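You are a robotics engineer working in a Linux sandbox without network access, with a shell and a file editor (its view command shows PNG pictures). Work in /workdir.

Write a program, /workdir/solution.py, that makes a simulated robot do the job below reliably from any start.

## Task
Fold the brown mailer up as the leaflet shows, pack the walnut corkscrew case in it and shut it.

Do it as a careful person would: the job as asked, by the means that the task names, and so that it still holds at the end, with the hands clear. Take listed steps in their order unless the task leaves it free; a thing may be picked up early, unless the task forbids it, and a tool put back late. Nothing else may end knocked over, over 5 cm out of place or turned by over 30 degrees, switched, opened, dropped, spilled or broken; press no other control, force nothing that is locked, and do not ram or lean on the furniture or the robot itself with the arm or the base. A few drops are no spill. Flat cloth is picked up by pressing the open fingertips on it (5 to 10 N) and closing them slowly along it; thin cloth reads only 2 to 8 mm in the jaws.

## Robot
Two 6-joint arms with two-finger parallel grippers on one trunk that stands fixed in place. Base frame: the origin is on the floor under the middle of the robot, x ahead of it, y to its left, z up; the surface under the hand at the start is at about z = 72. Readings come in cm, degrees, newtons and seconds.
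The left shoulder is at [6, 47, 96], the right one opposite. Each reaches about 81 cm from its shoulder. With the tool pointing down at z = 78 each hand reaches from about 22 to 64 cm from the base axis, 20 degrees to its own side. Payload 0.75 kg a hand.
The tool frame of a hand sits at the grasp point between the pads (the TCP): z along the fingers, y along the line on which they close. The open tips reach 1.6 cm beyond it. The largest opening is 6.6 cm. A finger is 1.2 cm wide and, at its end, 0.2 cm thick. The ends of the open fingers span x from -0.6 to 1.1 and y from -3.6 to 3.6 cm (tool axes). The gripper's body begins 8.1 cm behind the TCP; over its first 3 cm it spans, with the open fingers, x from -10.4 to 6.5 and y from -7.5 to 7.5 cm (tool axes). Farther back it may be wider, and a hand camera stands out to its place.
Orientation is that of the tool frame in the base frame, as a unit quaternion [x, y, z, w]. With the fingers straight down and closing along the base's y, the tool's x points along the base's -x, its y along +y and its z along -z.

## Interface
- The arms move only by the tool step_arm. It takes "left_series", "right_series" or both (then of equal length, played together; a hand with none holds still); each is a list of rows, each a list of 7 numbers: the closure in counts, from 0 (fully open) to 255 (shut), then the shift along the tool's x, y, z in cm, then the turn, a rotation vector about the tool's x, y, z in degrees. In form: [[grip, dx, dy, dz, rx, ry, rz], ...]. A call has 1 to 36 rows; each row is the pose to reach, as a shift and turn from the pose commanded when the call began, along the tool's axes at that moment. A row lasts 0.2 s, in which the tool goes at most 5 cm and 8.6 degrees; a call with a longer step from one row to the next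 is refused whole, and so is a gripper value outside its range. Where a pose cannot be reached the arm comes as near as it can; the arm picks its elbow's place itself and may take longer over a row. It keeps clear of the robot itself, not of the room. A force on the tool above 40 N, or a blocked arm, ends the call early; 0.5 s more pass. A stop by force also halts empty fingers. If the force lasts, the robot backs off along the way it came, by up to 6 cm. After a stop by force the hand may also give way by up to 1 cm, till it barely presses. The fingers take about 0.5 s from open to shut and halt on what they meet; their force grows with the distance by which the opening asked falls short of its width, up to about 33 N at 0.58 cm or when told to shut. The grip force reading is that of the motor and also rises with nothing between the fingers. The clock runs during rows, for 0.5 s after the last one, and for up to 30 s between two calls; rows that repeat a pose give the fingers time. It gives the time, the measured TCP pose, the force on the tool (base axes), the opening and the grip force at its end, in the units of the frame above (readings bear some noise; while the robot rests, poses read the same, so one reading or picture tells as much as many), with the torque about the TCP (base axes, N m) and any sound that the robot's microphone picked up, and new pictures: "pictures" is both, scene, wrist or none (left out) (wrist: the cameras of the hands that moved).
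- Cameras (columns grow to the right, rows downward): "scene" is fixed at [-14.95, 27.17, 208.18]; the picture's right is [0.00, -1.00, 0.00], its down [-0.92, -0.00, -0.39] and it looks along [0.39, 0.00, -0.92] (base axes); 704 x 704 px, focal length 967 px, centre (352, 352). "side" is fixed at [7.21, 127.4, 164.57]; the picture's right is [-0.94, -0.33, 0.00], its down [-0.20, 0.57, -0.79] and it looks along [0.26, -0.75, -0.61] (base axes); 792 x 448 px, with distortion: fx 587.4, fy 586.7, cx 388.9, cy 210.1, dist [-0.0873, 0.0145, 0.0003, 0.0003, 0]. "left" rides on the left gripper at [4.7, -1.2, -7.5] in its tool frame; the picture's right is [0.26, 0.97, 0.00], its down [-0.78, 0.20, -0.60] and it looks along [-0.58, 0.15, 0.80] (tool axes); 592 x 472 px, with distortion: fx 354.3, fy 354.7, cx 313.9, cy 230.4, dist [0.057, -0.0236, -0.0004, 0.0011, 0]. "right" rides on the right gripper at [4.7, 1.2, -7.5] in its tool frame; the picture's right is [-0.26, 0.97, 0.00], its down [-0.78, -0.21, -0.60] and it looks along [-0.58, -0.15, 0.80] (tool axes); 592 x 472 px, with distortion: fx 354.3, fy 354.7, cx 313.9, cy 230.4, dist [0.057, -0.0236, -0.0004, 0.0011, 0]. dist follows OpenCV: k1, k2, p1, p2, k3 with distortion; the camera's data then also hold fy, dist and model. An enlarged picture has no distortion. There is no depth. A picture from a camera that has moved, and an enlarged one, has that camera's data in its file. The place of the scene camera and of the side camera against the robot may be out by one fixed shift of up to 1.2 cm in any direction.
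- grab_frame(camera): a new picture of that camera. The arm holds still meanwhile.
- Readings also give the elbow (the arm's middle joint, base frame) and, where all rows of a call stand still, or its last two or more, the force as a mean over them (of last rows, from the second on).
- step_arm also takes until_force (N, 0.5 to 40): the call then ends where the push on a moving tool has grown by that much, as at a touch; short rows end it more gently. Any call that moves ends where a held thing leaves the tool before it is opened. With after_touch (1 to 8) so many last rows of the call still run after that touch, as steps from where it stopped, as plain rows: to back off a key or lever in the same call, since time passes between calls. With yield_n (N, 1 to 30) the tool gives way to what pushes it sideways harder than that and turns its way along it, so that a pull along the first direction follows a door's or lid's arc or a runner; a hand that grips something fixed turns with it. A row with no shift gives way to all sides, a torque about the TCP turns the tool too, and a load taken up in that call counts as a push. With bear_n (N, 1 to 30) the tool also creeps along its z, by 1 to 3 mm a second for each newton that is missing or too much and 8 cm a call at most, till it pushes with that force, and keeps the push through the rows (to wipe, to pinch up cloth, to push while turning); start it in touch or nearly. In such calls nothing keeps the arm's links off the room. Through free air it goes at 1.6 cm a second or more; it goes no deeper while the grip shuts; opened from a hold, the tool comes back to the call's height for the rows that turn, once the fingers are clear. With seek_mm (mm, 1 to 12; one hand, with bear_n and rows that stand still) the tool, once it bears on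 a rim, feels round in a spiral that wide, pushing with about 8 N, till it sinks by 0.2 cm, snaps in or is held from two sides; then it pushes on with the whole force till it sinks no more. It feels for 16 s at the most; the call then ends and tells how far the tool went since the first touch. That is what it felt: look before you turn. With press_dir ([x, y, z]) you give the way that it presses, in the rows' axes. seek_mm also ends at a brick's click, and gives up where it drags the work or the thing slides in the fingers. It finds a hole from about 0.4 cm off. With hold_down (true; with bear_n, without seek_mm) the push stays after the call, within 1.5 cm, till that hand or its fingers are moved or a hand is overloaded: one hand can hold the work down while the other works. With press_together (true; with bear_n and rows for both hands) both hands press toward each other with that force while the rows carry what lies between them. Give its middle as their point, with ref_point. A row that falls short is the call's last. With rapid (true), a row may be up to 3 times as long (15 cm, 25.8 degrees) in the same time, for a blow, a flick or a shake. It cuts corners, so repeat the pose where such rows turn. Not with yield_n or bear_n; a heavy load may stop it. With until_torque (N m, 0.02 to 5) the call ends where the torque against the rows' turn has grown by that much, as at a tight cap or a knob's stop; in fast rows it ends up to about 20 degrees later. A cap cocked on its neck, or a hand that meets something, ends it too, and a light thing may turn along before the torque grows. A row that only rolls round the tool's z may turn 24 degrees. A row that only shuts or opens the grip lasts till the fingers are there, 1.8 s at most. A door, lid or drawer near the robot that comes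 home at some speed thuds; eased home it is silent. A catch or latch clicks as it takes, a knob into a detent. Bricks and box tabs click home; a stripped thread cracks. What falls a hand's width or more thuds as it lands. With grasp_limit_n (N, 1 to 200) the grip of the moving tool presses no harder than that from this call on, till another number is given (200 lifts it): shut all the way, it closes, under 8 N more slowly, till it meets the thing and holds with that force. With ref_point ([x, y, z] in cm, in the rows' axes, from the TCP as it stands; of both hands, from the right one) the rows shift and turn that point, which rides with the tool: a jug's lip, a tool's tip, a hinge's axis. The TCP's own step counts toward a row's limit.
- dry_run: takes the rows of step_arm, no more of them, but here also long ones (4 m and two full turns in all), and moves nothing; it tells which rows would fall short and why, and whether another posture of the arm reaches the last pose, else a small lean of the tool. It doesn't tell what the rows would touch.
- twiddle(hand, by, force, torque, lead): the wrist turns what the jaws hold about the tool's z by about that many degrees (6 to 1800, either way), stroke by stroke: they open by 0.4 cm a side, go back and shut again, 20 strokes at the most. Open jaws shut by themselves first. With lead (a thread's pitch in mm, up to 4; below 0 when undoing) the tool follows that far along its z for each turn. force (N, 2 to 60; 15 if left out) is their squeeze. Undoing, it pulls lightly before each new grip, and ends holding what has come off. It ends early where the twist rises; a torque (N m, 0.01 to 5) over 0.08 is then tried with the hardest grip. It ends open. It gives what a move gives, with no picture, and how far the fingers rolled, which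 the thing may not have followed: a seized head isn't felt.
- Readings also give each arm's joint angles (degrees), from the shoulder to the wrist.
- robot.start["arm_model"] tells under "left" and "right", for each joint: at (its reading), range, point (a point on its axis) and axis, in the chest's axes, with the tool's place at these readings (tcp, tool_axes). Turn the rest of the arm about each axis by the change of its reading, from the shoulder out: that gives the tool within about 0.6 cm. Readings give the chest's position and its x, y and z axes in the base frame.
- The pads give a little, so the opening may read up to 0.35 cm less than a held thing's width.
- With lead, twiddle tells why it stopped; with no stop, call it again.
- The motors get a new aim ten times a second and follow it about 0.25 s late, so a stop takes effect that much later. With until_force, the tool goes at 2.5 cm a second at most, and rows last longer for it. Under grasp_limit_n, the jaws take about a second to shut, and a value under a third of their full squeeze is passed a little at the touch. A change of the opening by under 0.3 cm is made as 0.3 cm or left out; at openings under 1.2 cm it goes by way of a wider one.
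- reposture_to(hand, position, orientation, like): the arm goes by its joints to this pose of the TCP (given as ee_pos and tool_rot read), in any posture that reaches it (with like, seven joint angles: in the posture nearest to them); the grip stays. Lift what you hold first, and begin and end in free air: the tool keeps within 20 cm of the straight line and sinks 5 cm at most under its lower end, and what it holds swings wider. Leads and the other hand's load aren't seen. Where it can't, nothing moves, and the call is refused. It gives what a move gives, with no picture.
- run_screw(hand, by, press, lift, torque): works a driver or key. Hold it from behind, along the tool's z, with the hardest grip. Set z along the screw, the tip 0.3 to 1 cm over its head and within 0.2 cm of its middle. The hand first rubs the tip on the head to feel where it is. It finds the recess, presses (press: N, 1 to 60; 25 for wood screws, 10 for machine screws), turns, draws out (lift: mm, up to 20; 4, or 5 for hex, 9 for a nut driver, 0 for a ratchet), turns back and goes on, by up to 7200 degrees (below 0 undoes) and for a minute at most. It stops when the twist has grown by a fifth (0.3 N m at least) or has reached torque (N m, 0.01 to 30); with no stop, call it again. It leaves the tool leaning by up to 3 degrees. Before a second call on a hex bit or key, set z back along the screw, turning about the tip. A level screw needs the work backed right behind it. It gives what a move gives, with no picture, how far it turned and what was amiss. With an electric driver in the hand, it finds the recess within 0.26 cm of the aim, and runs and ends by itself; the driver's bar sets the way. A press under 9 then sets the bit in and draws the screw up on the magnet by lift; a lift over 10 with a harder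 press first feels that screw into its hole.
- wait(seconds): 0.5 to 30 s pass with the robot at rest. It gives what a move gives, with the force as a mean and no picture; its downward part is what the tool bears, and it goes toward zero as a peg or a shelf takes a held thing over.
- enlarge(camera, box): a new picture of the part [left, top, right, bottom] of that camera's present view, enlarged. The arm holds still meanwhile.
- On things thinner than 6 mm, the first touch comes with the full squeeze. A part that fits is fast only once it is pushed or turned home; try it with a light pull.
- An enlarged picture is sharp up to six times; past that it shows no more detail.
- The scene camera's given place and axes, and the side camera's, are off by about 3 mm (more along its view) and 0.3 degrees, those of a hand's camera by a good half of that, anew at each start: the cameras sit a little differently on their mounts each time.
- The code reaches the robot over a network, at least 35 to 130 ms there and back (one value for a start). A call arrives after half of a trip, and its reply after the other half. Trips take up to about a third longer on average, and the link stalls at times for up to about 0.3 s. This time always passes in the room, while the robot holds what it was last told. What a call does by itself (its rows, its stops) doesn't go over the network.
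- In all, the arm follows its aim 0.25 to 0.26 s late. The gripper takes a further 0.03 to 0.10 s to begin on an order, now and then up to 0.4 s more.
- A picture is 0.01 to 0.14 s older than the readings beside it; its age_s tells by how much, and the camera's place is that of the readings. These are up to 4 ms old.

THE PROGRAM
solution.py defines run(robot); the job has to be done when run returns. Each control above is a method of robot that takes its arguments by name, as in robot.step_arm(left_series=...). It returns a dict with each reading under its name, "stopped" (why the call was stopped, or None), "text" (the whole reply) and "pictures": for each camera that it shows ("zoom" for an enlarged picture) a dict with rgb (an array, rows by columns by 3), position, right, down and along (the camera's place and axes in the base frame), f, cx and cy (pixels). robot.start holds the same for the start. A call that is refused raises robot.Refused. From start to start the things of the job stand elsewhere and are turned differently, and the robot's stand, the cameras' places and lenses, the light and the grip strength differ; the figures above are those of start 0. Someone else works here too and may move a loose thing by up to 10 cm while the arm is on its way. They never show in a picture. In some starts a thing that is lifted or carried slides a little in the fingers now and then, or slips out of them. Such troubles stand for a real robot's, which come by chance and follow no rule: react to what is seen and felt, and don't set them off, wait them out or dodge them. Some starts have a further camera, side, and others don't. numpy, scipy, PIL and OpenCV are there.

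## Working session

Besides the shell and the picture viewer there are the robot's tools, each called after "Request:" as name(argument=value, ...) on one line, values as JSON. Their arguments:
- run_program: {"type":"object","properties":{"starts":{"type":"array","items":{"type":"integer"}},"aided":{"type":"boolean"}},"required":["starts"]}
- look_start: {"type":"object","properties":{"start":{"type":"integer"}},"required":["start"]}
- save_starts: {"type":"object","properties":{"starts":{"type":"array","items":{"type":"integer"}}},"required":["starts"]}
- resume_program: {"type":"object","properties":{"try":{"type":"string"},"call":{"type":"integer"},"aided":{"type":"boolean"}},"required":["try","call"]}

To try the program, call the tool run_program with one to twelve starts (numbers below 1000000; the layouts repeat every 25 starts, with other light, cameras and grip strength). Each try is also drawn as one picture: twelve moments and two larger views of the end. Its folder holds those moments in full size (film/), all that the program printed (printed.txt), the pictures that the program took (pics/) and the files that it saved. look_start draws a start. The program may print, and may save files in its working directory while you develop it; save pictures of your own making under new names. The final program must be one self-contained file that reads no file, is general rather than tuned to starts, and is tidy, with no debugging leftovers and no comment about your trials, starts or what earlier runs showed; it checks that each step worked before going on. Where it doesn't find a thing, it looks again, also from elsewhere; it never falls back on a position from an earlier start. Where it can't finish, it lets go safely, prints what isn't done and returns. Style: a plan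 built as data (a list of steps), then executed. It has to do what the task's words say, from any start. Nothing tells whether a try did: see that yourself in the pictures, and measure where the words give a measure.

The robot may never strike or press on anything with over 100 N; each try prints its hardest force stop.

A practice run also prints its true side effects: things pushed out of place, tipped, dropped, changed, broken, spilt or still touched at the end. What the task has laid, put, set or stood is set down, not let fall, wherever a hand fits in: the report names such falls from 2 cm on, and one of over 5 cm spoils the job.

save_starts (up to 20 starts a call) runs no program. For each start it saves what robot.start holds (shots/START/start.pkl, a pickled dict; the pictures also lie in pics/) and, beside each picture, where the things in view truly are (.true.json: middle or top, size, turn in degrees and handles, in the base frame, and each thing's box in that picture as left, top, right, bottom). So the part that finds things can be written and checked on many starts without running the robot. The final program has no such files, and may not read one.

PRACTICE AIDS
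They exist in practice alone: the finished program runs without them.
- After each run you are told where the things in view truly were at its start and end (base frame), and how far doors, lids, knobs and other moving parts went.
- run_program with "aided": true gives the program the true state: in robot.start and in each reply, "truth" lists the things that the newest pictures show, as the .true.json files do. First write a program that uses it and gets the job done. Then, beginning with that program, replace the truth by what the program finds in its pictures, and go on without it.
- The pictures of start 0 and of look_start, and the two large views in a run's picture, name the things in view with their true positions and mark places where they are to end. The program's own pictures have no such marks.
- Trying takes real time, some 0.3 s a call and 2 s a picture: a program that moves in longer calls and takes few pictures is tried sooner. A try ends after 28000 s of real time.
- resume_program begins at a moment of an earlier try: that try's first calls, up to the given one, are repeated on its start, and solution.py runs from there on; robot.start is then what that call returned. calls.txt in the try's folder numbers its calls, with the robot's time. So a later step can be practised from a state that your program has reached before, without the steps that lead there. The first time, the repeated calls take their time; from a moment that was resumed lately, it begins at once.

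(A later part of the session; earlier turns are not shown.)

```bash
cd /workdir && cat src/f_job.py
```

```text
# ---------------------------------------------------------------- folding
# Poses are written for the right hand in the mailer's frame; the left hand takes their mirror images.

LEFT, RIGHT, BOTH = ("left",), ("right",), HANDS
DEEPEST = 152   # degrees to which a crease can be folded
SET = 87        # degrees at which it rests after it has been held there


def tips(point, R, y=0.0, x=0.25):
    """Tool pose that puts a spot of the fingers' ends at a point."""
    return pose(np.asarray(point, float) - R @ [x, y, 1.6], R)


def back_off(T, by):
    return T @ pose((0, 0, -by))


def raised(T, by):
    return pose((0, 0, by)) @ T


def turn_about(T, point, vec):
    R = rot(vec)
    return pose(np.asarray(point) - R @ point, R) @ T


def side_folds(outer, roll):
    """Angles of a side flap's three creases; the one nearer the base takes most of the roll."""
    top = np.interp(roll, [0, 24, 100, 130, 180], [0, 13, 88, 100, 90])
    return {"right outer": outer, "right top": top, "right inner": roll - top}


def other(hand):
    return HANDS[hand == "left"]


def mirrored(hand, T):
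    return T if hand == "right" else MIRROR_X @ T @ MIRROR_Y


def poke(arm, point):
    """Tool pose with the fingertips on a point, leaning away from the shoulder as far as the reach demands."""
    ray = (point - arm.shoulder)[:2]
    lean = degrees(np.arcsin(np.clip((np.linalg.norm(ray) - 55) / 21.6, 0.1, 0.8)))
    return tips(point, aim(degrees(atan2(ray[1], ray[0])), lean, 90 * arm.side))


BLANK_SPOTS = [(s * x, y, CARD) for s in (-1, 1)
               for x, y in ((11, 0), (5, 0), (0, 0), (3, -4), (4, 7.5), (0, 12.5), (5, 15), (0, 18))]
WALL_TOP = tips((8.8, 0, 5.1), aim(180, 40, 180), x=-0.3)
CASE_GRASPS = [tips((0, 0, 0.7 + 0.01 * lean), aim(0, lean)) for lean in range(6, 37, 5)]


class Job:
    slow = False
    def __init__(self, robot):
        self.rig = Rig(robot)
        self.eyes = Eyes(self.rig)
        self.box = self.case = None     # poses of the mailer and the case
        self.angles = {name: 0.0 for name in PANELS}
        self.edge = None                # y of the table's right edge
        self.holder = None
        self.surveyed = {}              # where the blank lay when each arm was calibrated
        self.nudged = False             # whether the back wall has been set upright since it was last strained
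        self.slack = 1.0                # share of the usual tolerance for the mailer's place
        self.felt = set()               # the hands that have felt the table's height

    def world(self, hand, T):
        return self.box @ mirrored(hand, T)

    def here(self, hand):
        return mirrored(hand, inv(self.box) @ self.rig.arms[hand].true())

    def go(self, hands, way, speed=12.0, gaps=None, force=None, **options):
        """Move through poses; force: what the fingertips are to push with, one for all poses or one for each."""
        way = way if isinstance(way, list) else [way]
        forces = np.broadcast_to(0.0 if force is None else force, (len(way), 3))
        ways = {h: [self.rig.arms[h].loaded(self.world(h, T), self.box[:3, :3] @ (F * [SIDE[h], 1, 1]))
                    for T, F in zip(way, forces)] for h in hands}
        self.aimed = way[-1]
        return self.rig.move(ways, speed, gaps, **options)

    def obstacles(self, hand):
        """Points of what a hand has to keep clear of."""
        rest = self.rig.arms[other(hand)]
        things = [apply(self.box, card_points(self.angles)), apply(rest.true(), hand_points(rest.gap))]
        if not len(self.rig.arms[hand].load):
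            things.append(apply(self.case, CASE_POINTS))
        return np.vstack(things)

    def travel(self, hand, T, gap=None):
        """Go through free air to a pose in the base frame."""
        arm = self.rig.arms[hand]
        corners = find_route(arm, arm.reach(T), max(arm.opening, gap or 0), self.obstacles(hand))
        return self.rig.play({hand: self.rig.swing_path(hand, corners)}, gap, free=True)

    def swing(self, hands, T, gap=None):
        for hand in hands:
            self.travel(hand, self.world(hand, T), gap)

    def park(self):
        """Let go of the mailer and take the hands out of the camera's way."""
        for hand, arm in sorted(self.rig.arms.items(), key=lambda item: item[1].braced):
            if arm.braced:
                self.let_go()
            if apart(arm.true(), parked(hand))[0] > 3:
                self.travel(hand, parked(hand))

    def lift_off(self, hands, by=6):
        here = {h: raised(self.rig.arms[h].true(), 0.8) for h in hands}
        self.rig.move({h: [T, back_off(T, by)] for h, T in here.items()}, 10, free=True)

    def dwell(self, seconds):
        self.rig.take(self.rig.robot.wait(seconds=seconds))

    def survey(self, hand):
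        """Calibrate an arm by what its camera sees of the flat blank."""
        blank = self.box
        self.eyes.forget(hand)
        for T in survey_poses(self.rig.arms[hand], blank):
            self.rig.swing({hand: T})
            self.eyes.sight(hand, blank)
        if len(self.eyes.sights[hand]) >= 3:
            self.surveyed[hand] = blank
        self.park()
        self.look()
        if np.any(np.array(apart(blank, self.box)) > (0.3, 1)):
            self.surveyed.pop(hand, None)

    def feel(self, hand):
        """Correct the arm's height by touching the blank."""
        self.hold(hand, tips((2, 0, CARD), aim(180, 25, 180), x=-0.3), force=12)
        self.rig.arms[hand].shift[2] -= np.clip(apply(self.here(hand), (-0.3, 0, 1.6))[2] - CARD + 0.05, -0.5, 0.5)
        self.felt.add(hand)

    def rub(self, ways, gap, press, check=None):
        """Set the fingertips on a thing and slide it over the table."""
        arms, pushed = {h: self.rig.arms[h] for h in ways}, {}
        for hand, way in ways.items():
            self.travel(hand, raised(way[0], 5), gap)
            steps = np.diff([apply(T, TIP) for T in way[:1] + way], axis=0)
            steps /= np.linalg.norm(steps, axis=1)[:, None] + 0.1
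            outward = max(steps[-1] @ unit((way[0][:3, 3] - arms[hand].shoulder) * [1, 1, 0]), 0)
            pushes = press * (1 - 0.45 * outward) * (0.5 * steps - [0, 0, 1])      # going outward, the joints' friction adds to it
            pushed[hand] = [arms[hand].loaded(T, F) for T, F in zip(way, pushes)]
        if check:
            check()
        self.rig.move({h: raised(way[0], 0.7) for h, way in ways.items()}, 9, free=True)
        self.rig.move({h: way[:1] + way for h, way in pushed.items()}, 5)
        self.rig.move({h: [raised(arm.true(), z) for z in (-0.3, 1, 6)] for h, arm in arms.items()}, 6)

    def drag(self, goal, press):
        """Slide the blank towards a pose under both hands, or under the left alone till the right can reach it."""
        def track(spot):
            return np.array([apply(B, spot) for B in poses])

        def reach(hand, spot):
            return np.linalg.norm((track(spot) - self.rig.arms[hand].shoulder)[:, :2], axis=1).max()

        def strain(spots):
            span = (track(spots["left"]) - track(spots["right"]))[:, 1].min() if len(spots) > 1 else 19
            return 4 * max(19 - span, 0) + sum(max(reach(h, p) - 50, 0) + 3 * max(30 - track(p)[:, 0].min(), 0)
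                                               + 0.02 * np.linalg.norm(p) for h, p in spots.items())

        goal = pose(goal[:3, 3], self.box[:3, :3] @ rot_z(np.clip(yaw_of(inv(self.box) @ goal), -45, 45)))
        poses = [blend(self.box, goal, s) for s in np.linspace(0, 1.1, 9)]      # the fingers slip a little
        spots = min(({"left": a, "right": b} for a in BLANK_SPOTS for b in BLANK_SPOTS), key=strain)
        if reach("right", spots["right"]) > 64:
            poses = [pose(B[:3, 3], self.box[:3, :3]) for B in poses]
            spots = min(({"left": a} for a in BLANK_SPOTS), key=strain)
        self.rub({h: [poke(self.rig.arms[h], point) for point in track(p)] for h, p in spots.items()}, 0, press)
        self.box = poses[-2]

    def hold(self, hand, T, gap=OPEN, force=14):
        """Hold the mailer down with the fingertips."""
        self.swing((hand,), back_off(T, 9), gap)
        self.go((hand,), back_off(T, 0.7), 9, free=True)
        self.go((hand,), [T, T], 3, force=[(0, 0, -3), (0, 0, -force)])
        self.holder = (hand, self.world(hand, T), force)
        self.rig.arms[hand].braced = True
        self.note("held", (hand,))

    def let_go(self):
        """End the hold on the mailer."""
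        (hand, T, _), self.holder = self.holder, None
        self.rig.arms[hand].braced = False
        if self.rig.arms[hand].opening > 1:
            self.lift_off((hand,), 9)
        else:
            gap = 2.5 if T[2, 3] < TABLE + 10 else 4
            self.rig.move({hand: [T, T, T, raised(T, 6)]}, 9, [0, gap, gap, gap], free=True)

    def stroke(self, hand, way, speed=6.0):
        """Work through stations of pose, opening and push, while the holding hand takes the reaction."""
        if self.slow and len(way) > self.slow:
            for k in range(0, len(way), self.slow):
                self.stroke(hand, way[k:k + self.slow], speed)
                self.note(f"k{k}", (hand,))
            return
        pushes = [self.box[:3, :3] @ (np.array(F) * [SIDE[hand], 1, 1]) for _, _, F in way]
        ways = {hand: [self.rig.arms[hand].loaded(self.world(hand, T), F) for (T, _, _), F in zip(way, pushes)]}
        gaps = {hand: [gap for _, gap, _ in way]}
        self.aimed = way[-1][0]
        if self.holder:
            helper, T, force = self.holder
            ways[helper] = [self.rig.arms[helper].loaded(T, F * [-0.8, -0.8, 0] - [0, 0, force]) for F in pushes]
        self.rig.move(ways, speed, gaps)

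    def catch(self, hand, station):
        """Set a fingertip on the table by a flap's edge, press it against the edge and begin to lift, slowly."""
        T, gap, push = station
        push = np.array(push) * [1, 1, 0]
        outside = pose(-0.8 * unit(push)) @ T
        self.swing((hand,), raised(outside, 7), gap)
        self.go((hand,), raised(outside, 0.5), 9, free=True)
        way = [(outside, gap, (0, 0, -5))] + [(P, gap, s * push - [0, 0, down]) for P, s, down in (
            (outside, 0.3, 3), (outside, 0.7, 3), (T, 0.7, 3), (T, 1, 3), (T, 1, 3), (T, 1, 1.5), (T, 1, 0))]
        self.stroke(hand, way + [(raised(T, z), gap, push) for z in (0.1, 0.25)], 2.5)

    def raise_front(self, hand):
        """Lift the wall's edge on one corner of a fingertip, roll the other corner in under it and push the wall over."""
        def station(a, load=1.0, tilt=16, turn=0):
            R = rot_y(tilt) @ aim(np.interp(a, [25, 60], [97, 90]) + turn, np.interp(a, [80, 130], [5.5, 12]), 90)
            gap = np.interp(a, [50, 100], [OPEN, 3])
            if a < 82:
                point = on_panel("front", {"front": a}, 6, -9.95) - (0, 0, np.interp(a, [40, 70], [0, 0.9]))
            else:
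                point = on_panel("front", {"front": a}, 6, -8.85)
            push = np.interp(a, [25, 45, 62, 90, 130, 150], [9, 7, 6.3, 6, 4.5, 3]) * np.array([np.interp(a, [15, 60], [0.2, -0.25]), 1, 0])
            down = np.interp(a, [0, 4, 15, 40, 80, 130, 150], [0, -4, -4, 0, 0, 4.5, 6])
            return tips(point, R, -gap / 2, np.interp(a, [60, 82], [0.85, 0])), gap, load * (push - [0, 0, down])

        self.hold(other(hand), tips((1.2, 4.5, CARD), aim(180, 37, 180), x=-0.3), force=13)
        start = max(self.angles["front"], 16)
        if start < 20:
            self.catch(hand, station(0, 1, 0, -16))
            self.stroke(hand, [station(a, 1, 0, -16) for a in (4, 6, 8, 10, 12)], 2.5)
            self.note("lifted", (hand,))
            self.stroke(hand, [station(13, 1, 8, -16), station(14, 1, 16, -16), station(14)], 2.5)
            self.note("rolled", (hand,))
        else:
            T = pose((0, -1.2, 0)) @ station(start)[0]
            self.swing((hand,), raised(T, 6), OPEN)
            self.go((hand,), T, 9, free=True)
        self.stroke(hand, [station(a) for a in np.linspace(start, 60, 9)] if start < 60 else [station(start)], 3)
        self.note("half", (hand,))
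        self.stroke(hand, [station(a) for a in np.linspace(max(start, 60), DEEPEST, 13)[1:]], 4)
        self.note("over", (hand,))
        self.dwell(10)
        self.note("dwelt", (hand,))
        self.stroke(hand, [station(a, s) for a, s in ((140, 0.3), (122, 0.2), (105, 0.1), (88, 0), (72, 0))], 8)
        self.angles["front"] = SET
        self.lift_off((hand,), 9)
        self.note("off", (hand,))

    def lift_lid(self, hand, to=76):
        """Lift a wing's rear edge on one corner of a fingertip, roll the other corner in under it and carry it up."""
        def station(a, tilt, turn, load=1.0):
            edge = on_panel("lid", {"back": a, "lid": min(0.8 * a, 11) * load}, 9.0, 18.86)
            R = rot(tilt * np.array([0.34, 0.94, 0])) @ aim(np.interp(a, [25, to], [-110, -97]) + turn, 5.5 + 0.2 * tilt, 90)
            push = np.interp(a, [10, 16, 30, to], [6.5, 5, 4, 2.3]) * np.array([-0.4, -0.92, 0])
            return tips(edge - (0, 0, np.interp(a, [35, to], [0, 1.5])), R, -OPEN / 2, -0.3), OPEN, load * push

        self.hold(other(hand), tips((2.5, 0.3, CARD), aim(105, 16, 180), x=-0.3))
        self.catch(hand, station(0, 0, 14))
        self.stroke(hand, [station(a, 0, 14) for a in (1.5, 2.5, 4, 6)], 2.5)
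        self.note("lifted", (hand,))
        self.stroke(hand, [station(7, 14, 14), station(8, 30, 14), station(8, 30, -6)], 2.5)
        self.note("rolled", (hand,))
        self.stroke(hand, [station(a, 30, -6) for a in (10, 12, 15, 18, 22, 26, 30)], 3)
        self.note("past", (hand,))
        self.stroke(hand, [station(a, np.interp(a, [30, 60], [30, 12]), -4) for a in np.linspace(30, to, 8)[1:]], 6)
        self.note("up", (hand,))
        self.dwell(3)
        self.stroke(hand, [station(a, 12, 0, 0) for a in (to - 15, to - 30, to - 45, to - 54)], 10)
        self.angles["back"] = 38
        self.lift_off((hand,), 7)
        self.note("off", (hand,))

    def raise_back(self, hand):
        """Push the lid over from behind, sliding towards its crease so that the back wall takes the bend."""
        def station(a, load=1.0):
            R = rot((-np.interp(a, [38, 90, 130], [14, 20, 24]), 0, 0)) @ aim(180, np.interp(a, [38, 100], [45, 25]))
            folds = {"back": a, "lid": load * np.interp(a, [38, 65, 115, 140], [0, 10, 10, 5])}
            x, y = np.interp(a, [80, 130], [3, 0.5]), np.interp(a, [114, 140], [22, 10.8])
            point = on_panel("lid", folds, 4.8, 24.15) - (1.8, 0, 2) if a < 80 else on_panel("lid", folds, x, y)
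            push = np.interp(a, [38, 60, 130, 145], [0, 26, 26, 36]) / (y - 5.15)
            return tips(point, R, -0.2), 0, load * push * np.array([0, -sin(radians(a)), cos(radians(a))])

        self.hold(other(hand), tips((15.8, 0, CARD), aim(180, 25, 180), x=-0.3))
        T = pose((0, 1.3, 0)) @ station(self.angles["back"], 0)[0]
        self.swing((hand,), back_off(T, 8), 0)
< truncated lines 293-420 >
...0), (14, -10)):
            for lean in (out, back):
                self.stroke(hand, [clamp(lean, self.rig.arms[hand].gap)], 3)
                self.note("rock", (hand,))
            if self.rig.clicks > clicks:
                break
        self.stroke(hand, [clamp(0, self.rig.arms[hand].gap)], 3)
        T = station(90, 180)[0]
        self.stroke(hand, [(T, 2.4, (0, 0, 0))] * 2 + [(raised(T, 7), 2.4, (0, 0, 0))], 9)
        self.angles.update({k.replace("right", hand): v for k, v in side_folds(90, 180).items()})
        self.nudged &= self.rig.clicks > clicks or self.locked(other(hand))
        self.note("off", (hand,))

    def nudge_back(self, hand):
        """Push the lid forward by its wing, so that the back wall rests as upright as it can."""
        def station(a):
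            return tips(on_panel("lid", {"back": a}, 9.5, 15.5), aim(186, 50, 90), 0, 1.0), 0, (0, 0, 0)

        self.grip_front(other(hand))
        self.swing((hand,), back_off(station(68)[0], 6), 0)
        self.go((hand,), station(68)[0], 9, free=True)
        self.stroke(hand, [station(a) for a in (80, 90, 100)], 6)
        self.note("nudged", (hand,))
        self.nudged = True
        self.stroke(hand, [station(90), station(78), (back_off(station(78)[0], 6), 0, (0, 0, 0))], 8)
        self.note("off", (hand,))

    def slide(self, goal):
        """Slide the mailer to another place by its front wall."""
        self.grip_front("right" if max(self.box[1, 3], goal[1, 3]) < 9 and self.angles["right wing"] < 30 else "left")
        hand, T, force = self.holder
        arm, moved = self.rig.arms[hand], goal @ inv(self.box) @ T
        arm.braced = False
        self.rig.move({hand: [T, moved]}, 6)
        held = self.rig.arms[hand].loaded(moved, np.array([0, 0, -force]))
        self.rig.move({hand: [held, held]}, 3)
        arm.braced, self.box, self.holder = True, goal, (hand, moved, force)

    def bring(self, goal):
        """Move the mailer to a place, by whatever hold it offers at this stage."""
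        press, self.slack = 11 * self.slack, 1.0
        if self.angles["front"] < 70:
            self.drag(goal, press)
        elif self.angles["left wing"] < 30:
            self.slide(goal)
        else:
            poses = [blend(self.box, goal, s) for s in np.linspace(0, 1, 6)]
            self.rub({h: [B @ mirrored(h, WALL_TOP) for B in poses] for h in HANDS}, OPEN, press)
            self.box = goal

    def stands_at(self, place):
        return np.all(np.r_[np.abs(place - self.box)[:2, 3], apart(self.box, place)[1]] / (1.2, 2.2, 5) < self.slack)

    def taken_ground(self, place):
        """Places on the table that the mailer and the right hand need for the work."""
        card = card_points(self.angles)[::3]
        swept = [apply(blend(self.box, place, s), card)[:, :2] for s in np.linspace(0, 1, 8)]
        return cKDTree(np.vstack(swept + [np.mgrid[20:x, -32:y].reshape(2, -1).T for x, y in ((47, 0), (52, -12))]))

    @staticmethod
    def room(ground, case):
        return ground.query(apply(case, CASE_POINTS[CASE_POINTS[:, 2] == 0])[:, :2])[0].min()

    def case_clear(self, place):
        return self.room(self.taken_ground(place), self.case) > 1.0

    def case_spots(self, place):
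        """Places on the table at which the case is out of the way, the best first."""
        ground, shoulder = self.taken_ground(place), self.rig.arms["right"].shoulder
        spots = [flat(x, y, yaw) for x in range(54, 64) for y in np.arange(max(self.edge + 3.8, -20), -4) for yaw in (0, 20)]
        return sorted(spots, key=lambda T: 0.1 * (np.linalg.norm(T[:3, 3] - shoulder) + T[1, 3]) - min(self.room(ground, T), 3))

    def in_reach(self, T):
        arm = self.rig.arms["right"]
        return arm.solve(pose(1.2 * unit(T[:3, 3] - arm.shoulder)) @ T) is not None

    def case_grasps(self, case):
        """The case's frame turned to point away from the arm, and the poses in it from which it can be taken."""
        if case[:3, 0] @ (case[:3, 3] - self.rig.arms["right"].shoulder) < 0:
            case = case @ pose(R=rot_z(180))
        grasps = [G for G in CASE_GRASPS if self.in_reach(case @ G)]
        card = cKDTree(apply(self.box, card_points(self.angles))) if grasps else None
        return case, [G for G in grasps if card.query(apply(case @ G, GRIPPER))[0].min() > 1]

    def pull_case(self):
        """Draw the case under the fingertips to the nearest place at which it can be taken."""
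        ground = cKDTree(apply(self.box, card_points(self.angles))[:, :2])
        shifts = sorted(((x, y, 0) for x in range(-14, 9) for y in range(-16, 5) if hypot(x, y) > 2), key=np.linalg.norm)
        spots = (pose(shift) @ self.case for shift in shifts if self.case[1, 3] + shift[1] > self.edge + 4.5)
        spot = next((T for T in spots if self.room(ground, T) > 1.5 and len(self.case_grasps(T)[1]) > 3), None)
        if spot is None:
            raise Failed("there is no place at which the case can be taken")
        along = unit(spot[:3, 3] - self.case[:3, 3])
        points = np.linspace(self.case[:3, 3] - along, spot[:3, 3], 8) + (0, 0, CASE[2])
        self.rub({"right": [poke(self.rig.arms["right"], p) for p in points]}, 0, 12, self.check_case)
        self.case = spot

    def check_case(self):
        if not self.eyes.sees_case(self.case):
            raise Failed("the case is no longer where it was seen")

    def take_case(self, case, grasp):
        arm = self.rig.arms["right"]
        self.case, self.grasp = case, grasp
        self.travel("right", raised(case @ grasp, 6), OPEN)
        self.check_case()
        self.rig.move({"right": case @ grasp}, 8, free=True)
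        self.rig.rest(RIGHT, 3, 0)
        self.note("took", RIGHT)
        if abs(arm.gap - CASE[1] + 0.15) > 0.4:
            raise Failed("the jaws did not close on the case")
        arm.load = apply(inv(grasp), CASE_POINTS)
        self.rig.move({"right": raised(case @ grasp, 2.5)}, 8)

    def set_case(self, spot):
        arm, T = self.rig.arms["right"], spot @ self.grasp
        self.travel("right", raised(T, 2.5))
        self.rig.move({"right": [raised(T, 0.4), arm.loaded(T, np.array([0, 0, -3.0]))]}, 5)
        arm.load, self.case = Arm.load, spot
        self.rig.rest(RIGHT, 3, OPEN)
        self.note("set", RIGHT)
        self.rig.move({"right": raised(T, 6)}, 9, free=True)

    def move_case(self, place):
        spots, (case, grasps) = self.case_spots(place), self.case_grasps(self.case)
        for spot in spots[:12]:
            for grasp in grasps:
                if self.in_reach(spot @ grasp):
                    self.take_case(case, grasp)
                    return self.set_case(spot)
        self.pull_case()

    def pack(self):
        def held(y, z, tilt):
            return turn_about(pose((0, y, z), rot_z(180)), (0, y - 2.4, z), (tilt, 0, 0)) @ self.grasp

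        case, grasps = self.case_grasps(self.case)
        if not grasps:
            return self.pull_case()
        self.take_case(case, grasps[0])
        self.swing(RIGHT, pose((17, 0, 0)) @ held(-2.5, 8.5, 16))
        self.go(RIGHT, held(-2.5, 8, 16), 15, free=True)
        self.note("above", RIGHT)
        self.go(RIGHT, [held(-1.2, 5.3, 16), held(0.1, 2, 16), held(0.5, 0.5, 16)], 5)
        self.note("in", RIGHT)
        self.go(RIGHT, [held(0.5, CARD, 16), held(0.3, CARD, 10)], 3, force=(0, 0, -3))
        self.note("down", RIGHT)
        self.rig.arms["right"].load, self.case = Arm.load, self.box @ pose((0, 0.4, CARD))
        self.rig.rest(RIGHT, 3, 5.6)
        self.note("open", RIGHT)
        self.go(RIGHT, [held(0.3, 1, 10), held(-0.5, 3, 16), held(-3, 7, 16)], 8, free=True)
        self.note("off", RIGHT)

    def grip_tuck(self, hand):
        slope = self.angles["back"] + self.angles["lid"] + self.angles["tuck"] - 90
        T = tips(on_panel("tuck", self.angles, 4, 21.2, CARD / 2), rot((slope, 0, 0)) @ aim(180, 16, 180))
        self.grip(hand, T, back_off(T, 6), 5, 8)

    def fold_wing(self, hand):
        def station(w, load=1.0):
            folds, marks = {**self.angles, "right wing": w}, [0, 45, 90, 125, 155]
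            forward = np.interp(w, marks, [-12, -5, 8, 20, 32]) + folds["back"] + folds["lid"] - 90
            R = rot((forward, 0, 0)) @ aim(180, np.interp(w, marks, [28, 25, 20, 12, 6]), 90)
            x, y = np.interp(w, marks, [0.85, 0.8, 0.25, -0.3, -0.3]), np.interp(w, marks, [0, 0.2, 0.25, 0.2, 0.1])
            push = load * np.interp(w, [0, 15], [1, 4.4]) * panel_poses(folds)["right wing"][:3, 2]
            return tips(on_panel("right wing", folds, 10.9, 16.7), R, y, x), 0, push

        self.grip_tuck(other(hand))
        T = pose((0, 1.2, 0)) @ station(0)[0]
        self.swing((hand,), back_off(T, 7), 0)
        self.go((hand,), T, 9, free=True)
        self.stroke(hand, [station(w) for w in np.linspace(0, 155, 14)], 5)
        self.note("over", (hand,))
        self.dwell(2.5)
        T = station(75)[0]
        self.stroke(hand, [station(w, 0) for w in (140, 120, 100, 75)] + [(back_off(T, 7), 0, (0, 0, 0))], 9)
        self.angles[hand + " wing"] = 97
        self.note("off", (hand,))

    def fold_tuck(self):
        """Take the tuck flap by its end and roll the hand about its crease."""
        def station(t, forward=1.0):
            folds = {**self.angles, "lid": np.interp(forward * t, [0, 30], [self.angles["lid"], 10]), "tuck": t}
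            R = rot((folds["back"] + folds["lid"] + t - 90, 0, 0)) @ aim(180, 72, 180)
            return tips(on_panel("tuck", folds, 5.2, 21.9, CARD / 2), R)

        self.hold("left", WALL_TOP, force=12)
        T = station(self.angles["tuck"], 0)
        self.swing(RIGHT, back_off(T, 6), 5)
        self.go(RIGHT, T, 9, free=True)
        self.rig.rest(RIGHT, 4, 0)
        self.note("gripped", RIGHT)
        self.go(RIGHT, [station(t) for t in np.linspace(10, 106, 13)], 6, force=(0, 0, -1.5), spin=24)
        self.note("over", RIGHT)
        self.dwell(7)
        self.note("dwelt", RIGHT)
        self.go(RIGHT, [station(t, f) for t, f in ((95, 0.3), (85, 0.2), (75, 0.15), (66, 0.1), (58, 0))], 6, spin=24)
        self.note("back", RIGHT)
        self.go(RIGHT, [station(58, 0)] * 2 + [back_off(station(58, 0), 5)], 9, 3, free=True)
        self.angles["tuck"] = 50
        self.note("off", RIGHT)

    def close_lid(self):
        """Fold the tuck under one fingertip, pinch the corner of lid and tuck, carry it in and press the lid home."""
        def corner(lid, tuck):
            """The fingertips' spots on the tuck and the lid, and the two creases."""
            folds = {**self.angles, "lid": lid, "tuck": tuck}
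            return [on_panel(name, folds, 0, y) for name, y in (("tuck", 22.4), ("lid", 17.4), ("lid", 19.9), ("lid", 9.95))]

        def hand(tilt):
            return rot((tilt, 0, 0)) @ aim(180, np.interp(tilt, [5, 30], [26, 12]))

        def pushing(share, tuck, gap, tilt, moment):
            lid = rest + share * give
            spot, _, *creases = corner(lid, tuck)
            moments = moment, min(19, 3 * share * give, 0.9 * give)
            force = np.linalg.solve([np.cross([1, 0, 0], spot - crease)[1:] for crease in creases], moments)
            return tips(spot, hand(lid + tilt), gap / 2, 0.75), gap, np.r_[0, force]

        def pinching(lid, tuck, along):
            front, rear, *_ = corner(lid, tuck)
            gap, tilt = np.linalg.norm(front - rear), lid + tuck / 2 - 90
            return tips(front, hand(tilt), gap / 2, 0.75), gap, rot((lid, 0, 0)) @ [0, -2.8, -along]

        def pressing(lid, gap, tilt, down):
            return tips(corner(lid, 90)[1], hand(tilt), -gap / 2, 0.75), gap, (0, 0, -down)

        self.hold("left", WALL_TOP, force=12)
        rest, tuck = self.angles["lid"], self.angles["tuck"]
        give = np.clip(50 - rest, 2, 21)    # degrees by which the lid yields to the push on the tuck
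        T, gap, _ = pushing(0, tuck, 4.6, -3, 0)
        T = pose((0, 0.5, 0.5)) @ T
        self.swing(RIGHT, raised(T, 3), gap)
        self.go(RIGHT, T, 9, free=True)
        self.note("at", RIGHT)
        self.stroke("right", [pushing(*w) for w in (
            (0.15, tuck + 6, 4.6, -7, 3), (0.25, max(72, tuck + 9), 4.6, -12, 10), (0.5, 84, 4.6, -21, 13),
            (0.7, 91, 4.5, -29, 15), (0.9, 98, 4.2, -35, 15), (1, 103, 3.8, -38, 15))], 3)
        self.note("pushed", RIGHT)
        self.stroke("right", [pinching(rest + give + 2, 108, 5), pinching(rest + give + 4, 114, 3)], 2)
        self.note("pinched", RIGHT)
        self.stroke("right", [pinching(a, 114, 2.5) for a in np.linspace(rest + give + 4, 80, 9)[1:]], 4)
        self.note("entered", RIGHT)
        self.stroke("right", [pressing(79, 3.6, 30, 4), pressing(81, 5, 12, 5), pressing(86, 5, 8, 8), pressing(91, 5, 8, 12)], 3)
        self.note("pressed", RIGHT)
        self.dwell(10)
        self.stroke("right", [pressing(91, 5, 8, 3), pressing(88, 5, 8, 0), pressing(82, 5, 8, 0)], 1.5)
        self.angles.update(lid=90, tuck=90)
        self.lift_off(RIGHT, 8)
        self.note("off", RIGHT)

    def press_lid(self):
        """Press the lid home at its front edge."""
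        def station(lid):
            return tips(on_panel("lid", {**self.angles, "lid": lid}, 0, 19.2), aim(180, 15))

        self.swing(RIGHT, raised(station(self.angles["lid"]), 4), 0)
        self.go(RIGHT, raised(station(self.angles["lid"]), 0.4), 8, free=True)
        self.go(RIGHT, [station(91)] * 2, 3, force=[(0, 0, -4), (0, 0, -14)])
        self.note("pressed", RIGHT)
        self.dwell(8)
        self.angles.update(lid=90, tuck=90)
        self.go(RIGHT, [station(91), station(87), raised(station(87), 5)], 4)
        self.note("off", RIGHT)

    def locked(self, hand):
        return self.angles[hand + " top"] + self.angles[hand + " inner"] > 170

    def packed(self):
        case = inv(self.box) @ self.case
        return np.all(np.abs(apply(case, CASE_POINTS)[:, :2]) < (8.3, 5.3))

    def recover(self):
        """After a mishap: put down what is held, let go and draw both hands back."""
        right = self.rig.arms["right"]
        self.holder, self.slack = None, 0.6
        with suppress(Failed, self.rig.robot.Refused):
            if len(right.load) and right.gap > CASE[1] - 0.6:
                self.rig.move({"right": raised(right.true(), 4)}, 6)
                self.set_case(self.case)
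        right.load = Arm.load
        for _ in range(3):
            with suppress(Failed, self.rig.robot.Refused):
                for hand, arm in sorted(self.rig.arms.items(), key=lambda item: item[1].braced):
                    arm.braced = False
                    if arm.true()[2, 3] < TABLE + 25 and not self.rig.withdraw(hand, 1):
                        self.rig.withdraw(hand, 0)
                self.park()
                for hand in HANDS:
                    self.rig.settle(hand)
                return

    def begin(self, name):
        pass

    def look(self, *creases):
        pass

    def note(self, tag, hands, y=0):
        pass
```

```bash
cd /workdir && cat src/g_plan.py dev/devlib.py dev/all.py b.sh g.sh
```

```text
# ---------------------------------------------------------------- the plan

Step = namedtuple("Step", "name act done creases tries needed", defaults=((), 4, True))


def make_plan(job):
    """The steps in their order; each tells by what was last seen whether it is done."""
    def fold(name, act, crease, least, *creases, tries=4):
        return Step(name, act, lambda: job.angles[crease] >= least, (crease, *creases), tries)

    def stage(name, place, steps, clear=True):
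        """Steps for which the mailer has to stand at a place, led by those that see to it."""
        def unless_over(check):
            return lambda: all(step.done() for step in steps if step.needed) or check()

        return [Step(f"move the case out of the way of {name}", partial(job.move_case, place),
                     unless_over(lambda: not clear or job.packed() or job.case_clear(place)), tries=5),
                Step(f"set the mailer square for {name}", partial(job.bring, place),
                     unless_over(partial(job.stands_at, place)), tries=8)] + steps

    def calibrated(hand, place=None):
        return lambda: hand in job.surveyed and (place is None or apart(job.surveyed[hand], place)[0] < 9)

    lying = flat(37.8, max(4.5, job.edge + 19), -90)
    plan = [Step(f"calibrate the {hand} arm", partial(job.survey, hand), calibrated(hand)) for hand in HANDS]
    plan += stage("the front wall", lying, [
        *[Step(f"calibrate the {hand} arm at the place of work", partial(job.survey, hand), calibrated(hand, lying))
          for hand in HANDS],
        *[Step(f"feel the table with the {hand} hand", partial(job.feel, hand), lambda hand=hand: hand in job.felt)
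          for hand in HANDS],
        fold("raise the front wall", partial(job.raise_front, "left"), "front", 76, tries=6)])
    plan += stage("the back wall", flat(35, max(4.5, job.edge + 18.5), -85), [
        fold("lift the lid", partial(job.lift_lid, "left"), "back", 24, "lid"),
        fold("raise the back wall", partial(job.raise_back, "left"), "back", 72, "lid")])
    walls = [fold(f"fold in the {hand} {wall} ear", partial(job.fold_ear, hand, wall), f"{hand} {wall} ear", 74)
             for hand in HANDS for wall in ("back", "front")]
    walls.append(Step("set the back wall upright", partial(job.nudge_back, "right"), lambda: job.nudged, ("back", "lid"), needed=False))
    for hand in HANDS[::-1]:
        walls += [fold(f"raise the {hand} outer wall", partial(job.lift_side, hand), hand + " outer", 32, hand + " top"),
                  Step(f"roll in the {hand} inner wall", partial(job.roll_side, hand), partial(job.locked, hand),
                       (hand + " outer", hand + " top", hand + " inner"))]
    plan += stage("the ears and side walls", flat(38, 2.5, -89), walls)
    plan += stage("packing", flat(38, 2.5, -89), [Step("pack the case", job.pack, job.packed, tries=6)], clear=False)
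    plan += stage("the lid", flat(40, 1.5, -91), [
        *[fold(f"fold the {hand} wing", partial(job.fold_wing, hand), hand + " wing", 86) for hand in HANDS[::-1]],
        fold("fold the tuck flap", job.fold_tuck, "tuck", 40, "lid"),
        fold("close the lid", job.close_lid, "lid", 66, "tuck")])
    return plan + [fold("press the lid home", job.press_lid, "lid", 87, "tuck")]


def execute(job, plan):
    """Always do the first step that is not done; give back those that are left."""
    tried = Counter()
    while True:
        left = [step for step in plan if not step.done() and (step.needed or tried[step.name] < step.tries)]
        if not left or tried[left[0].name] >= left[0].tries:
            return left
        step = left[0]
        tried[step.name] += 1
        job.begin(step.name)
        try:
            step.act()
            job.park()
        except (Failed, job.rig.robot.Refused) as why:
            print(f"{step.name}: {why}")
            job.recover()
        job.look(*step.creases)


import pickle, time, os
np.set_printoptions(precision=2, suppress=True, linewidth=200)
def say(*a):
    open('log.txt','a').write(' '.join(str(x) for x in a)+'\n')
NAMES={'front wall':'front','back wall':'back','lid':'lid','tuck flap':'tuck'}
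for h in HANDS:
    for a,b in (('front ear','front ear'),('back ear','back ear'),('outer wall','outer'),('wall top','top'),('inner wall','inner'),('lid wing','wing')): NAMES[f'{h} {a}']=f'{h} {b}'
SHORT={n:(''.join(w[0] for w in n.split()) if ' ' in n else {'front':'F','back':'B'}.get(n,n)) for n in NAMES.values()}
def truth_box(reply):
    T={t['name']:t for t in reply.get('truth') or []}
    ang={NAMES[k[13:]]:t['now'] for k,t in T.items() if k[13:] in NAMES}
    case=[(t['centre'],t['yaw'],t.get('tilt')) for k,t in T.items() if 'walnut' in k]
    m=T.get('brown mailer'); return (flat(*m['centre'][:2],m['yaw']) if m else None),ang,(case[0] if case else None),(m or {}).get('tilt')
def show(ang,old={}): return ' '.join(f'{SHORT[k]}={v:.0f}' for k,v in sorted(ang.items()) if k in SHORT and abs(v-old.get(k,0))>2.5)
def where(B): return f'@{B[0,3]:.1f},{B[1,3]:.1f} {yaw_of(B):.0f}' if B is not None else ''
def wsnap(rig,h,name,off,half=70):
    sg=-SIDE[h]
    right=np.array([.26*sg,.97,0]); down=np.array([-.78,.2*sg,-.6]); along=np.array([-.58,.15*sg,.8]); d=np.array(off)-[4.7,-1.2*sg,-7.5]
    u=354*(d@right)/(d@along)+314; v=354*(d@down)/(d@along)+230
    u=np.clip(u,half*1.25,592-half*1.25); v=np.clip(v,half,472-half)
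    r=rig.robot.enlarge(camera=h,box=[int(u-half*1.25),int(v-half),int(u+half*1.25),int(v+half)])
    cv2.imwrite(f'{name}_w.png',r['pictures']['zoom']['rgb'][:,:,::-1]); return r
class Counted:
    """counts the calls and remembers the last pictures' replies"""
    def __init__(s,robot,n=0): s.robot=robot; s.start=robot.start; s.Refused=robot.Refused; s.n=n; s.last={}; s._h=[]
    def __getattr__(s,name):
        def call(**k):
            s.n+=1; r=getattr(s.robot,name)(**k); s.last[name]=r; s.hist=getattr(s,'_h',[])
            s.hist.append(truth_box(r)[1]); del s.hist[:-30]
            odd=[l for l in r.get('text','').split('\n') if l.strip() and not l.startswith(('time:','left_','right_','chest ','left joints','right joints','truth','stops so far'))]
            if odd and name not in('grab_frame','enlarge') and 'pictures' not in k: say('      TXT',' | '.join(odd)[:220])
            return r
        return call
def packpic(p): return {**{k:v for k,v in p.items() if k!='rgb'},'png':cv2.imencode('.png',np.asarray(p['rgb']))[1]}
class Notes:
    D=np.eye(4); n=0; seen={}; pics={}
    def note(self,tag,hands=('right',),y=0):
        out=[]; f=lambda v:'('+' '.join(f'{x:.1f}' for x in v)+')'
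        for hand in hands:
            a=self.rig.arms[hand]; T=inv(self.box)@a.true(); G=inv(self.box)@(self.world(hand,self.aimed) if hasattr(self,'aimed') and tag not in('off','rubbed','tilted','dragged','took','set','pulled') else a.true_at(a.goal))
            if tag!='off': out.append(f"{hand[0].upper()}{f(apply(T,TIP)-apply(G,TIP))} g{a.gap:.1f} "+(f"{(self.box[:3,:3].T@a.force).round().astype(int)}" if self.forces else f"F{np.linalg.norm(a.force):.0f}"))
        H=self.holder
        if H and H[0] not in hands:
            a=self.rig.arms[H[0]]; out.append(f"H{f(self.box[:3,:3].T@(apply(a.true(),TIP)-apply(H[1],TIP)))}"+(f"{(self.box[:3,:3].T@a.force).round().astype(int)}" if self.forces else f"F{np.linalg.norm(a.force):.0f}"))
        B,ang,case,tilt=truth_box(self.rig.reply)
        say('   ',tag,*out,show(ang,self.seen),where(B),f't{tilt}' if tilt else '')
        if tag in self.pics: self.n+=1; wsnap(self.rig,hands[0],f'{self.n:02d}{tag}',self.pics[tag],45)
    def begin(self,name):
        self.step=name; self.rig.take(self.rig.robot.wait(seconds=0.5)) if self.marks else 0
        say(f"# {name}  t={self.rig.reply['time']:.0f} call={self.rig.robot.n} wall={time.time()-T0:.0f}")
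        if self.marks:
            d={k:v for k,v in self.__dict__.items() if k not in('rig','eyes','pinches')}
            pickle.dump((d,{h:a.__dict__ for h,a in self.rig.arms.items()},self.rig.clicks,{k:v for k,v in self.eyes.__dict__.items() if k not in('rig','robot','sights','scene','last_full')},self.scene0),open(f's{self.rig.robot.n}.pkl','wb'))
    marks=True; forces=False
    def recover(self):
        import traceback; say('   FAIL',traceback.format_exc().strip().split('\n')[-1][:200]); Job.recover(self)
    def record(self,creases,before):
        R=self.rig.robot; full,zoom=R.last['grab_frame'],R.last['enlarge']
        B,ang,case,tilt=truth_box(full); B2,ang2,case2,_=truth_box(zoom); ang={**ang2,**ang}; B=B if B is not None else B2; case=case or case2
        for part in creases+('back','front'):
            if part not in ang and B is not None:
                P=apply(B@panel_poses(self.angles)[part],SHEETS[part]); uv=self.eyes.scene.project(P.mean(0)[None],self.eyes.camera)[0]
                ang={**truth_box(R.enlarge(camera='scene',box=[int(v) for v in np.clip(np.r_[uv-25,uv+25],0,703)]))[1],**ang}
        for a in R._h[::-1]: ang={**a,**ang}
        self.n+=1; old=self.seen; self.seen={**old,**ang}
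        pickle.dump(dict(step=getattr(self,'step',''),creases=creases,before=before,full=packpic(full['pictures']['scene']),zoom=packpic(zoom['pictures']['zoom']),box=B,D=self.D,angles=self.seen,shown=list(ang),case=case,tilt=tilt,camera=self.eyes.camera,
                         arms={h:(a.links(a.q+a.offset),a.gap,a.shoulder) for h,a in self.rig.arms.items()},holder=self.holder,edge=self.edge),open(f'look{R.n:03d}.pkl','wb'))
        return B,ang,case,tilt,old
class DevJob(Notes,Job):
    def look(self,*creases):
        before=(self.box,dict(self.angles),self.case)
        if max(self.angles.values())<5 and not creases:
            first=self.box is None; self.box=self.eyes.find_blank(first); B,ang,case,tilt,old=self.record(creases,before)
            if first: self.edge=find_table_edge(self.eyes.last_full)
            self.D=pose(self.box[:3,3]-B[:3,3])
        else:
            self.eyes.grab(); self.eyes.zoom(np.vstack([apply(pose((x,y,0))@self.box,card_points(self.angles)) for x in(-2,2) for y in(-2,2)]))
            B,ang,case,tilt,old=self.record(creases,before); self.angles.update(ang)
            if B is not None: self.box=self.D@B
        if case: self.case=self.D@flat(*case[0][:2],case[1])
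        say('    =>',show(ang,old),where(B),f't{tilt}' if tilt else '',case if case and (before[2] is None or apart(before[2],self.case)[0]>.3) else '')
T0=time.time()
def start_job(robot,cls=DevJob):
    j=cls(Counted(robot)); j.scene0=robot.start['pictures']['scene']; j.rig.swing({h:parked(h) for h in HANDS}); j.look(); return j
def load_job(run,call,robot,cls=DevJob):
    d,arms,clicks,e,scene=pickle.load(open(f'/workdir/runs/{run}/s{call}.pkl','rb'))
    for h,v in list(arms.items()): arms[h]=Arm.__new__(Arm); arms[h].__dict__.update(v)
    j=cls.__new__(cls); j.__dict__.update(dict(nudged=False,slack=1.0)); j.__dict__.update(d); j.rig=Rig.__new__(Rig); R=Counted(robot,call); j.rig.__dict__.update(robot=R,arms=arms,clicks=clicks,reply=robot.start)
    j.eyes=Eyes.__new__(Eyes); j.eyes.__dict__.update(e,rig=j.rig,robot=R,scene=View(scene),sights={h:[] for h in HANDS}); return j
def finish(j):
    left=execute(j,make_plan(j)); say('LEFT',[s.name for s in left][:2],f"t={j.rig.reply['time']:.0f} wall={time.time()-T0:.0f}"); j.recover() if j.holder else 0
def run(robot):
    j=start_job(robot); j.rig.settle('left'); finish(j)
#!/bin/bash
cd /workdir; cat src/[a-y]_*.py dev/devlib.py dev/$1.py > solution.py; python3 -m py_compile solution.py
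#!/bin/bash
# g.sh run [regex]: one line a step
cd /workdir; cut -c1-150 runs/$1/log.txt | sed 's/^ *//; s/ wall=[0-9]*//; s/ *$//; s/  */ /g' | tr '\n' '|' | sed 's/|# /\n# /g' | grep -E "${2:-.}" | cut -c1-${W:-700}; echo
```

```bash
cd /workdir && sed -n 288,424p src/f_job.py
```

```text
            return tips(point, R, -0.2), 0, load * push * np.array([0, -sin(radians(a)), cos(radians(a))])

        self.hold(other(hand), tips((15.8, 0, CARD), aim(180, 25, 180), x=-0.3))
        T = pose((0, 1.3, 0)) @ station(self.angles["back"], 0)[0]
        self.swing((hand,), back_off(T, 8), 0)
        self.go((hand,), T, 10, free=True)
        self.stroke(hand, [station(a) for a in np.linspace(self.angles["back"], 110, 9)], 10)
        self.note("upright", (hand,))
        self.stroke(hand, [station(a) for a in np.linspace(116, DEEPEST, 8)], 7)
        self.note("over", (hand,))
        self.dwell(7)
        self.stroke(hand, [station(a, 0) for a in (140, 130, 120, 110, 95, 81)], 12)
        self.angles["back"] = SET
        self.lift_off((hand,), 6)
        self.note("off", (hand,))

    def grip(self, hand, T, above, gap, force):
        """Take a standing panel by its faces and hold the mailer down by it."""
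        self.swing((hand,), above, gap)
        self.go((hand,), T, 9, free=True)
        self.rig.rest((hand,), 4, 0)
        self.go((hand,), [T, T], 3, force=[(0, 0, -3), (0, 0, -force)])
        self.holder = (hand, self.world(hand, T), force)
        self.rig.arms[hand].braced = True
        self.note("gripped", (hand,))

    def grip_front(self, hand):
        T = tips((4.0, -5.15, 2.7), aim(180, 42))
        if self.angles[hand + " outer"] > 60:
            T = tips((4.3, -5.15, 2.7), aim(180, 29, 180))
        self.grip(hand, T, raised(T, 5), 3, 10)

    def fold_ear(self, hand, wall):
        name = f"right {wall} ear"

        def station(b, load=1.0):
            folds = {wall: np.interp(b, [0, 20, 100, 140], [self.angles[wall], 90, 90, 90 if wall == "front" else 81]), name: b}
            push = 2.0 * load * panel_poses(folds)[name][:3, 2] - (0, 0, np.interp(b, [60, 120], [0, 0.5]))
            if wall == "back":
                R = aim(np.interp(b, [0, 80, 155], [192, 168, 154]), 53, 90)
                return tips(on_panel(name, folds, 12.0, 7.3), R, 0, np.interp(b, [0, 60, 120], [1.0, 0.6, -0.3])), 0, push
            point = on_panel(name, folds, 12.0, -7.3)
            gap = float(np.clip(point[1] + 7.2, 1.5, 5.5))
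            return tips(point, aim(180, 36), -gap / 2 - np.interp(b, [0, 40, 110], [0.6, 0.2, 0]), np.interp(b, [20, 60], [0.25, -0.2])), gap, push

        self.grip_front(other(hand))
        self.nudged = False
        T, gap, push = station(-18)
        T = pose(-0.8 * unit(push)) @ T
        self.swing((hand,), back_off(T, 7), gap)
        self.go((hand,), T, 9, free=True)
        self.stroke(hand, [station(b) for b in np.linspace(-12, 155, 15)], 5)
        self.note("over", (hand,))
        self.dwell(7)
        T, gap, _ = station(80)
        self.stroke(hand, [station(b, 0) for b in (140, 120, 100, 80)] + [(back_off(raised(T, 1), 7), gap, (0, 0, 0))], 9)
        self.angles[f"{hand} {wall} ear"] = SET
        self.note("off", (hand,))

    def lift_side(self, hand):
        """Tilt the mailer by its front wall, put the fingers under the side flap's edge and carry it up."""
        def station(a, t, load=1.0):
            R = aim(np.interp(a, [40, 90], [180, 168]), 42)
            folds, slope = side_folds(a, t), a + t
            point = on_panel("right inner", folds, 18.97, -2.2) + 2.2 * (rot_y(14.6) @ R[:, 2]) * np.array([1, 0, 1])
            if slope > 63:
                point = on_panel("right inner", folds, 16.8, -2.2)
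            push = load * 2.0 * np.array([-sin(radians(slope)), 0, cos(radians(slope))])
            return tips(point, R, 0, -0.3), 2.0, push

        self.grip_front(other(hand))
        helper, held, force = self.holder
        s, far = SIDE[hand], 9.0 if self.angles[other(hand) + " outer"] > 60 else 19.0
        tilt = degrees(3.6 / (19 + far))
        tilted = self.box @ turn_about(inv(self.box) @ held, (-s * far, 0, 0), (0, -s * tilt, 0))
        T, gap, _ = station(12, 8)
        self.swing((hand,), pose((4, 0, 6)) @ T, gap)
        self.rig.arms[helper].braced = False
        self.rig.move({helper: [held, tilted]}, 3)
        self.note("tilted", (helper,))
        self.go((hand,), [pose((3, 0, 0)) @ T, T], 8, free=True)
        self.note("under", (hand,))
        self.stroke(hand, [station(13, 10), station(15, 12)], 2)
        self.rig.arms[helper].braced = True
        self.note("down", (hand,))
        self.stroke(hand, [station(a, np.interp(a, [15, 40], [12, 14])) for a in (22, 30, 40, 50, 60, 70, 80, 88)], 6)
        self.note("up", (hand,))
        self.stroke(hand, [station(90, t) for t in (30, 50, 70)], 6)
        self.note("over", (hand,))
        self.dwell(4)
        self.stroke(hand, [station(a, t, 0) for a, t in ((80, 55), (65, 45), (50, 35), (38, 28))], 9)
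        self.angles.update({hand + " outer": 48, hand + " top": 35})
        self.lift_off((hand,), 4)
        self.note("off", (hand,))

    def roll_side(self, hand):
        """Push the inner wall over the ears and down with one finger while the other backs the outer wall, then clamp."""
        def station(a, t, load=1.0):
            folds, slope = side_folds(a, t), a + t
            point = on_panel("right inner", folds, np.interp(t, [110, 150], [17.4, 18.0]), -1.5)
            gap = max(np.interp(t, [90, 115], [9.7, 9.05]) - point[0], 2.0 if t < 100 else 0)
            push = load * np.interp(t, [40, 80, 110], [1.5, 3, 4]) * panel_poses(folds)["right inner"][:3, 2]
            R = rot((12, 0, 0)) @ aim(180, np.interp(slope, [110, 180], [12, 2]), -90)
            return tips(point, R, -gap / 2 - np.interp(slope, [150, 210], [0.2, 0])), gap, push * [t < 105, 0, 1]

        def backing(a, lean, gap):
            """With the flap curled already, the outer finger stands the wall up while the inner one passes over it."""
            push = np.interp(a, [45, 90], [0, 4]) * panel_poses({"right outer": a})["right outer"][:3, 2]
            point = on_panel("right outer", {"right outer": a}, 12.9, -1.5)
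            return tips(point, rot((12, 0, 0)) @ aim(180, lean, -90), gap / 2), gap, push

        def clamp(lean, gap):
            return tips((9.0, -1.5, 1.1), rot((12, 0, 0)) @ aim(180, lean, -90), gap / 2), 0, (0, 0, 0)

        self.grip_front(other(hand))
        clicks = self.rig.clicks
        if self.angles[hand + " top"] + self.angles[hand + " inner"] < 72:
            T, gap, _ = station(38, 28)
            T = pose((0.8, 0, 0)) @ T
            self.swing((hand,), raised(T, 5), gap)
            way = [station(*w) for w in ((50, 38), (62, 48), (74, 58), (84, 70), (89, 82), (90, 94), (90, 106))]
        else:
            T = backing(25, 22, OPEN)[0]
            self.swing((hand,), back_off(T, 8), OPEN)
            way = [backing(*w) for w in ((45, 22, OPEN), (68, 22, OPEN), (90, 24, OPEN), (90, 24, 4.6), (90, 12, 4))]
        self.go((hand,), T, 9, free=True)
        self.stroke(hand, way, 6)
        self.note("t106", (hand,))
        self.stroke(hand, [station(90, t) for t in (118, 130, 140, 150, 158)], 4)
        self.note("t160", (hand,))
        self.stroke(hand, [clamp(-3, 2.0)] * 3, 3)
        self.note("clamp", (hand,))
        for out, back in ((8, -6), (12, -8), (14, -10), (14, -10)):
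            for lean in (out, back):
                self.stroke(hand, [clamp(lean, self.rig.arms[hand].gap)], 3)
                self.note("rock", (hand,))
            if self.rig.clicks > clicks:
```

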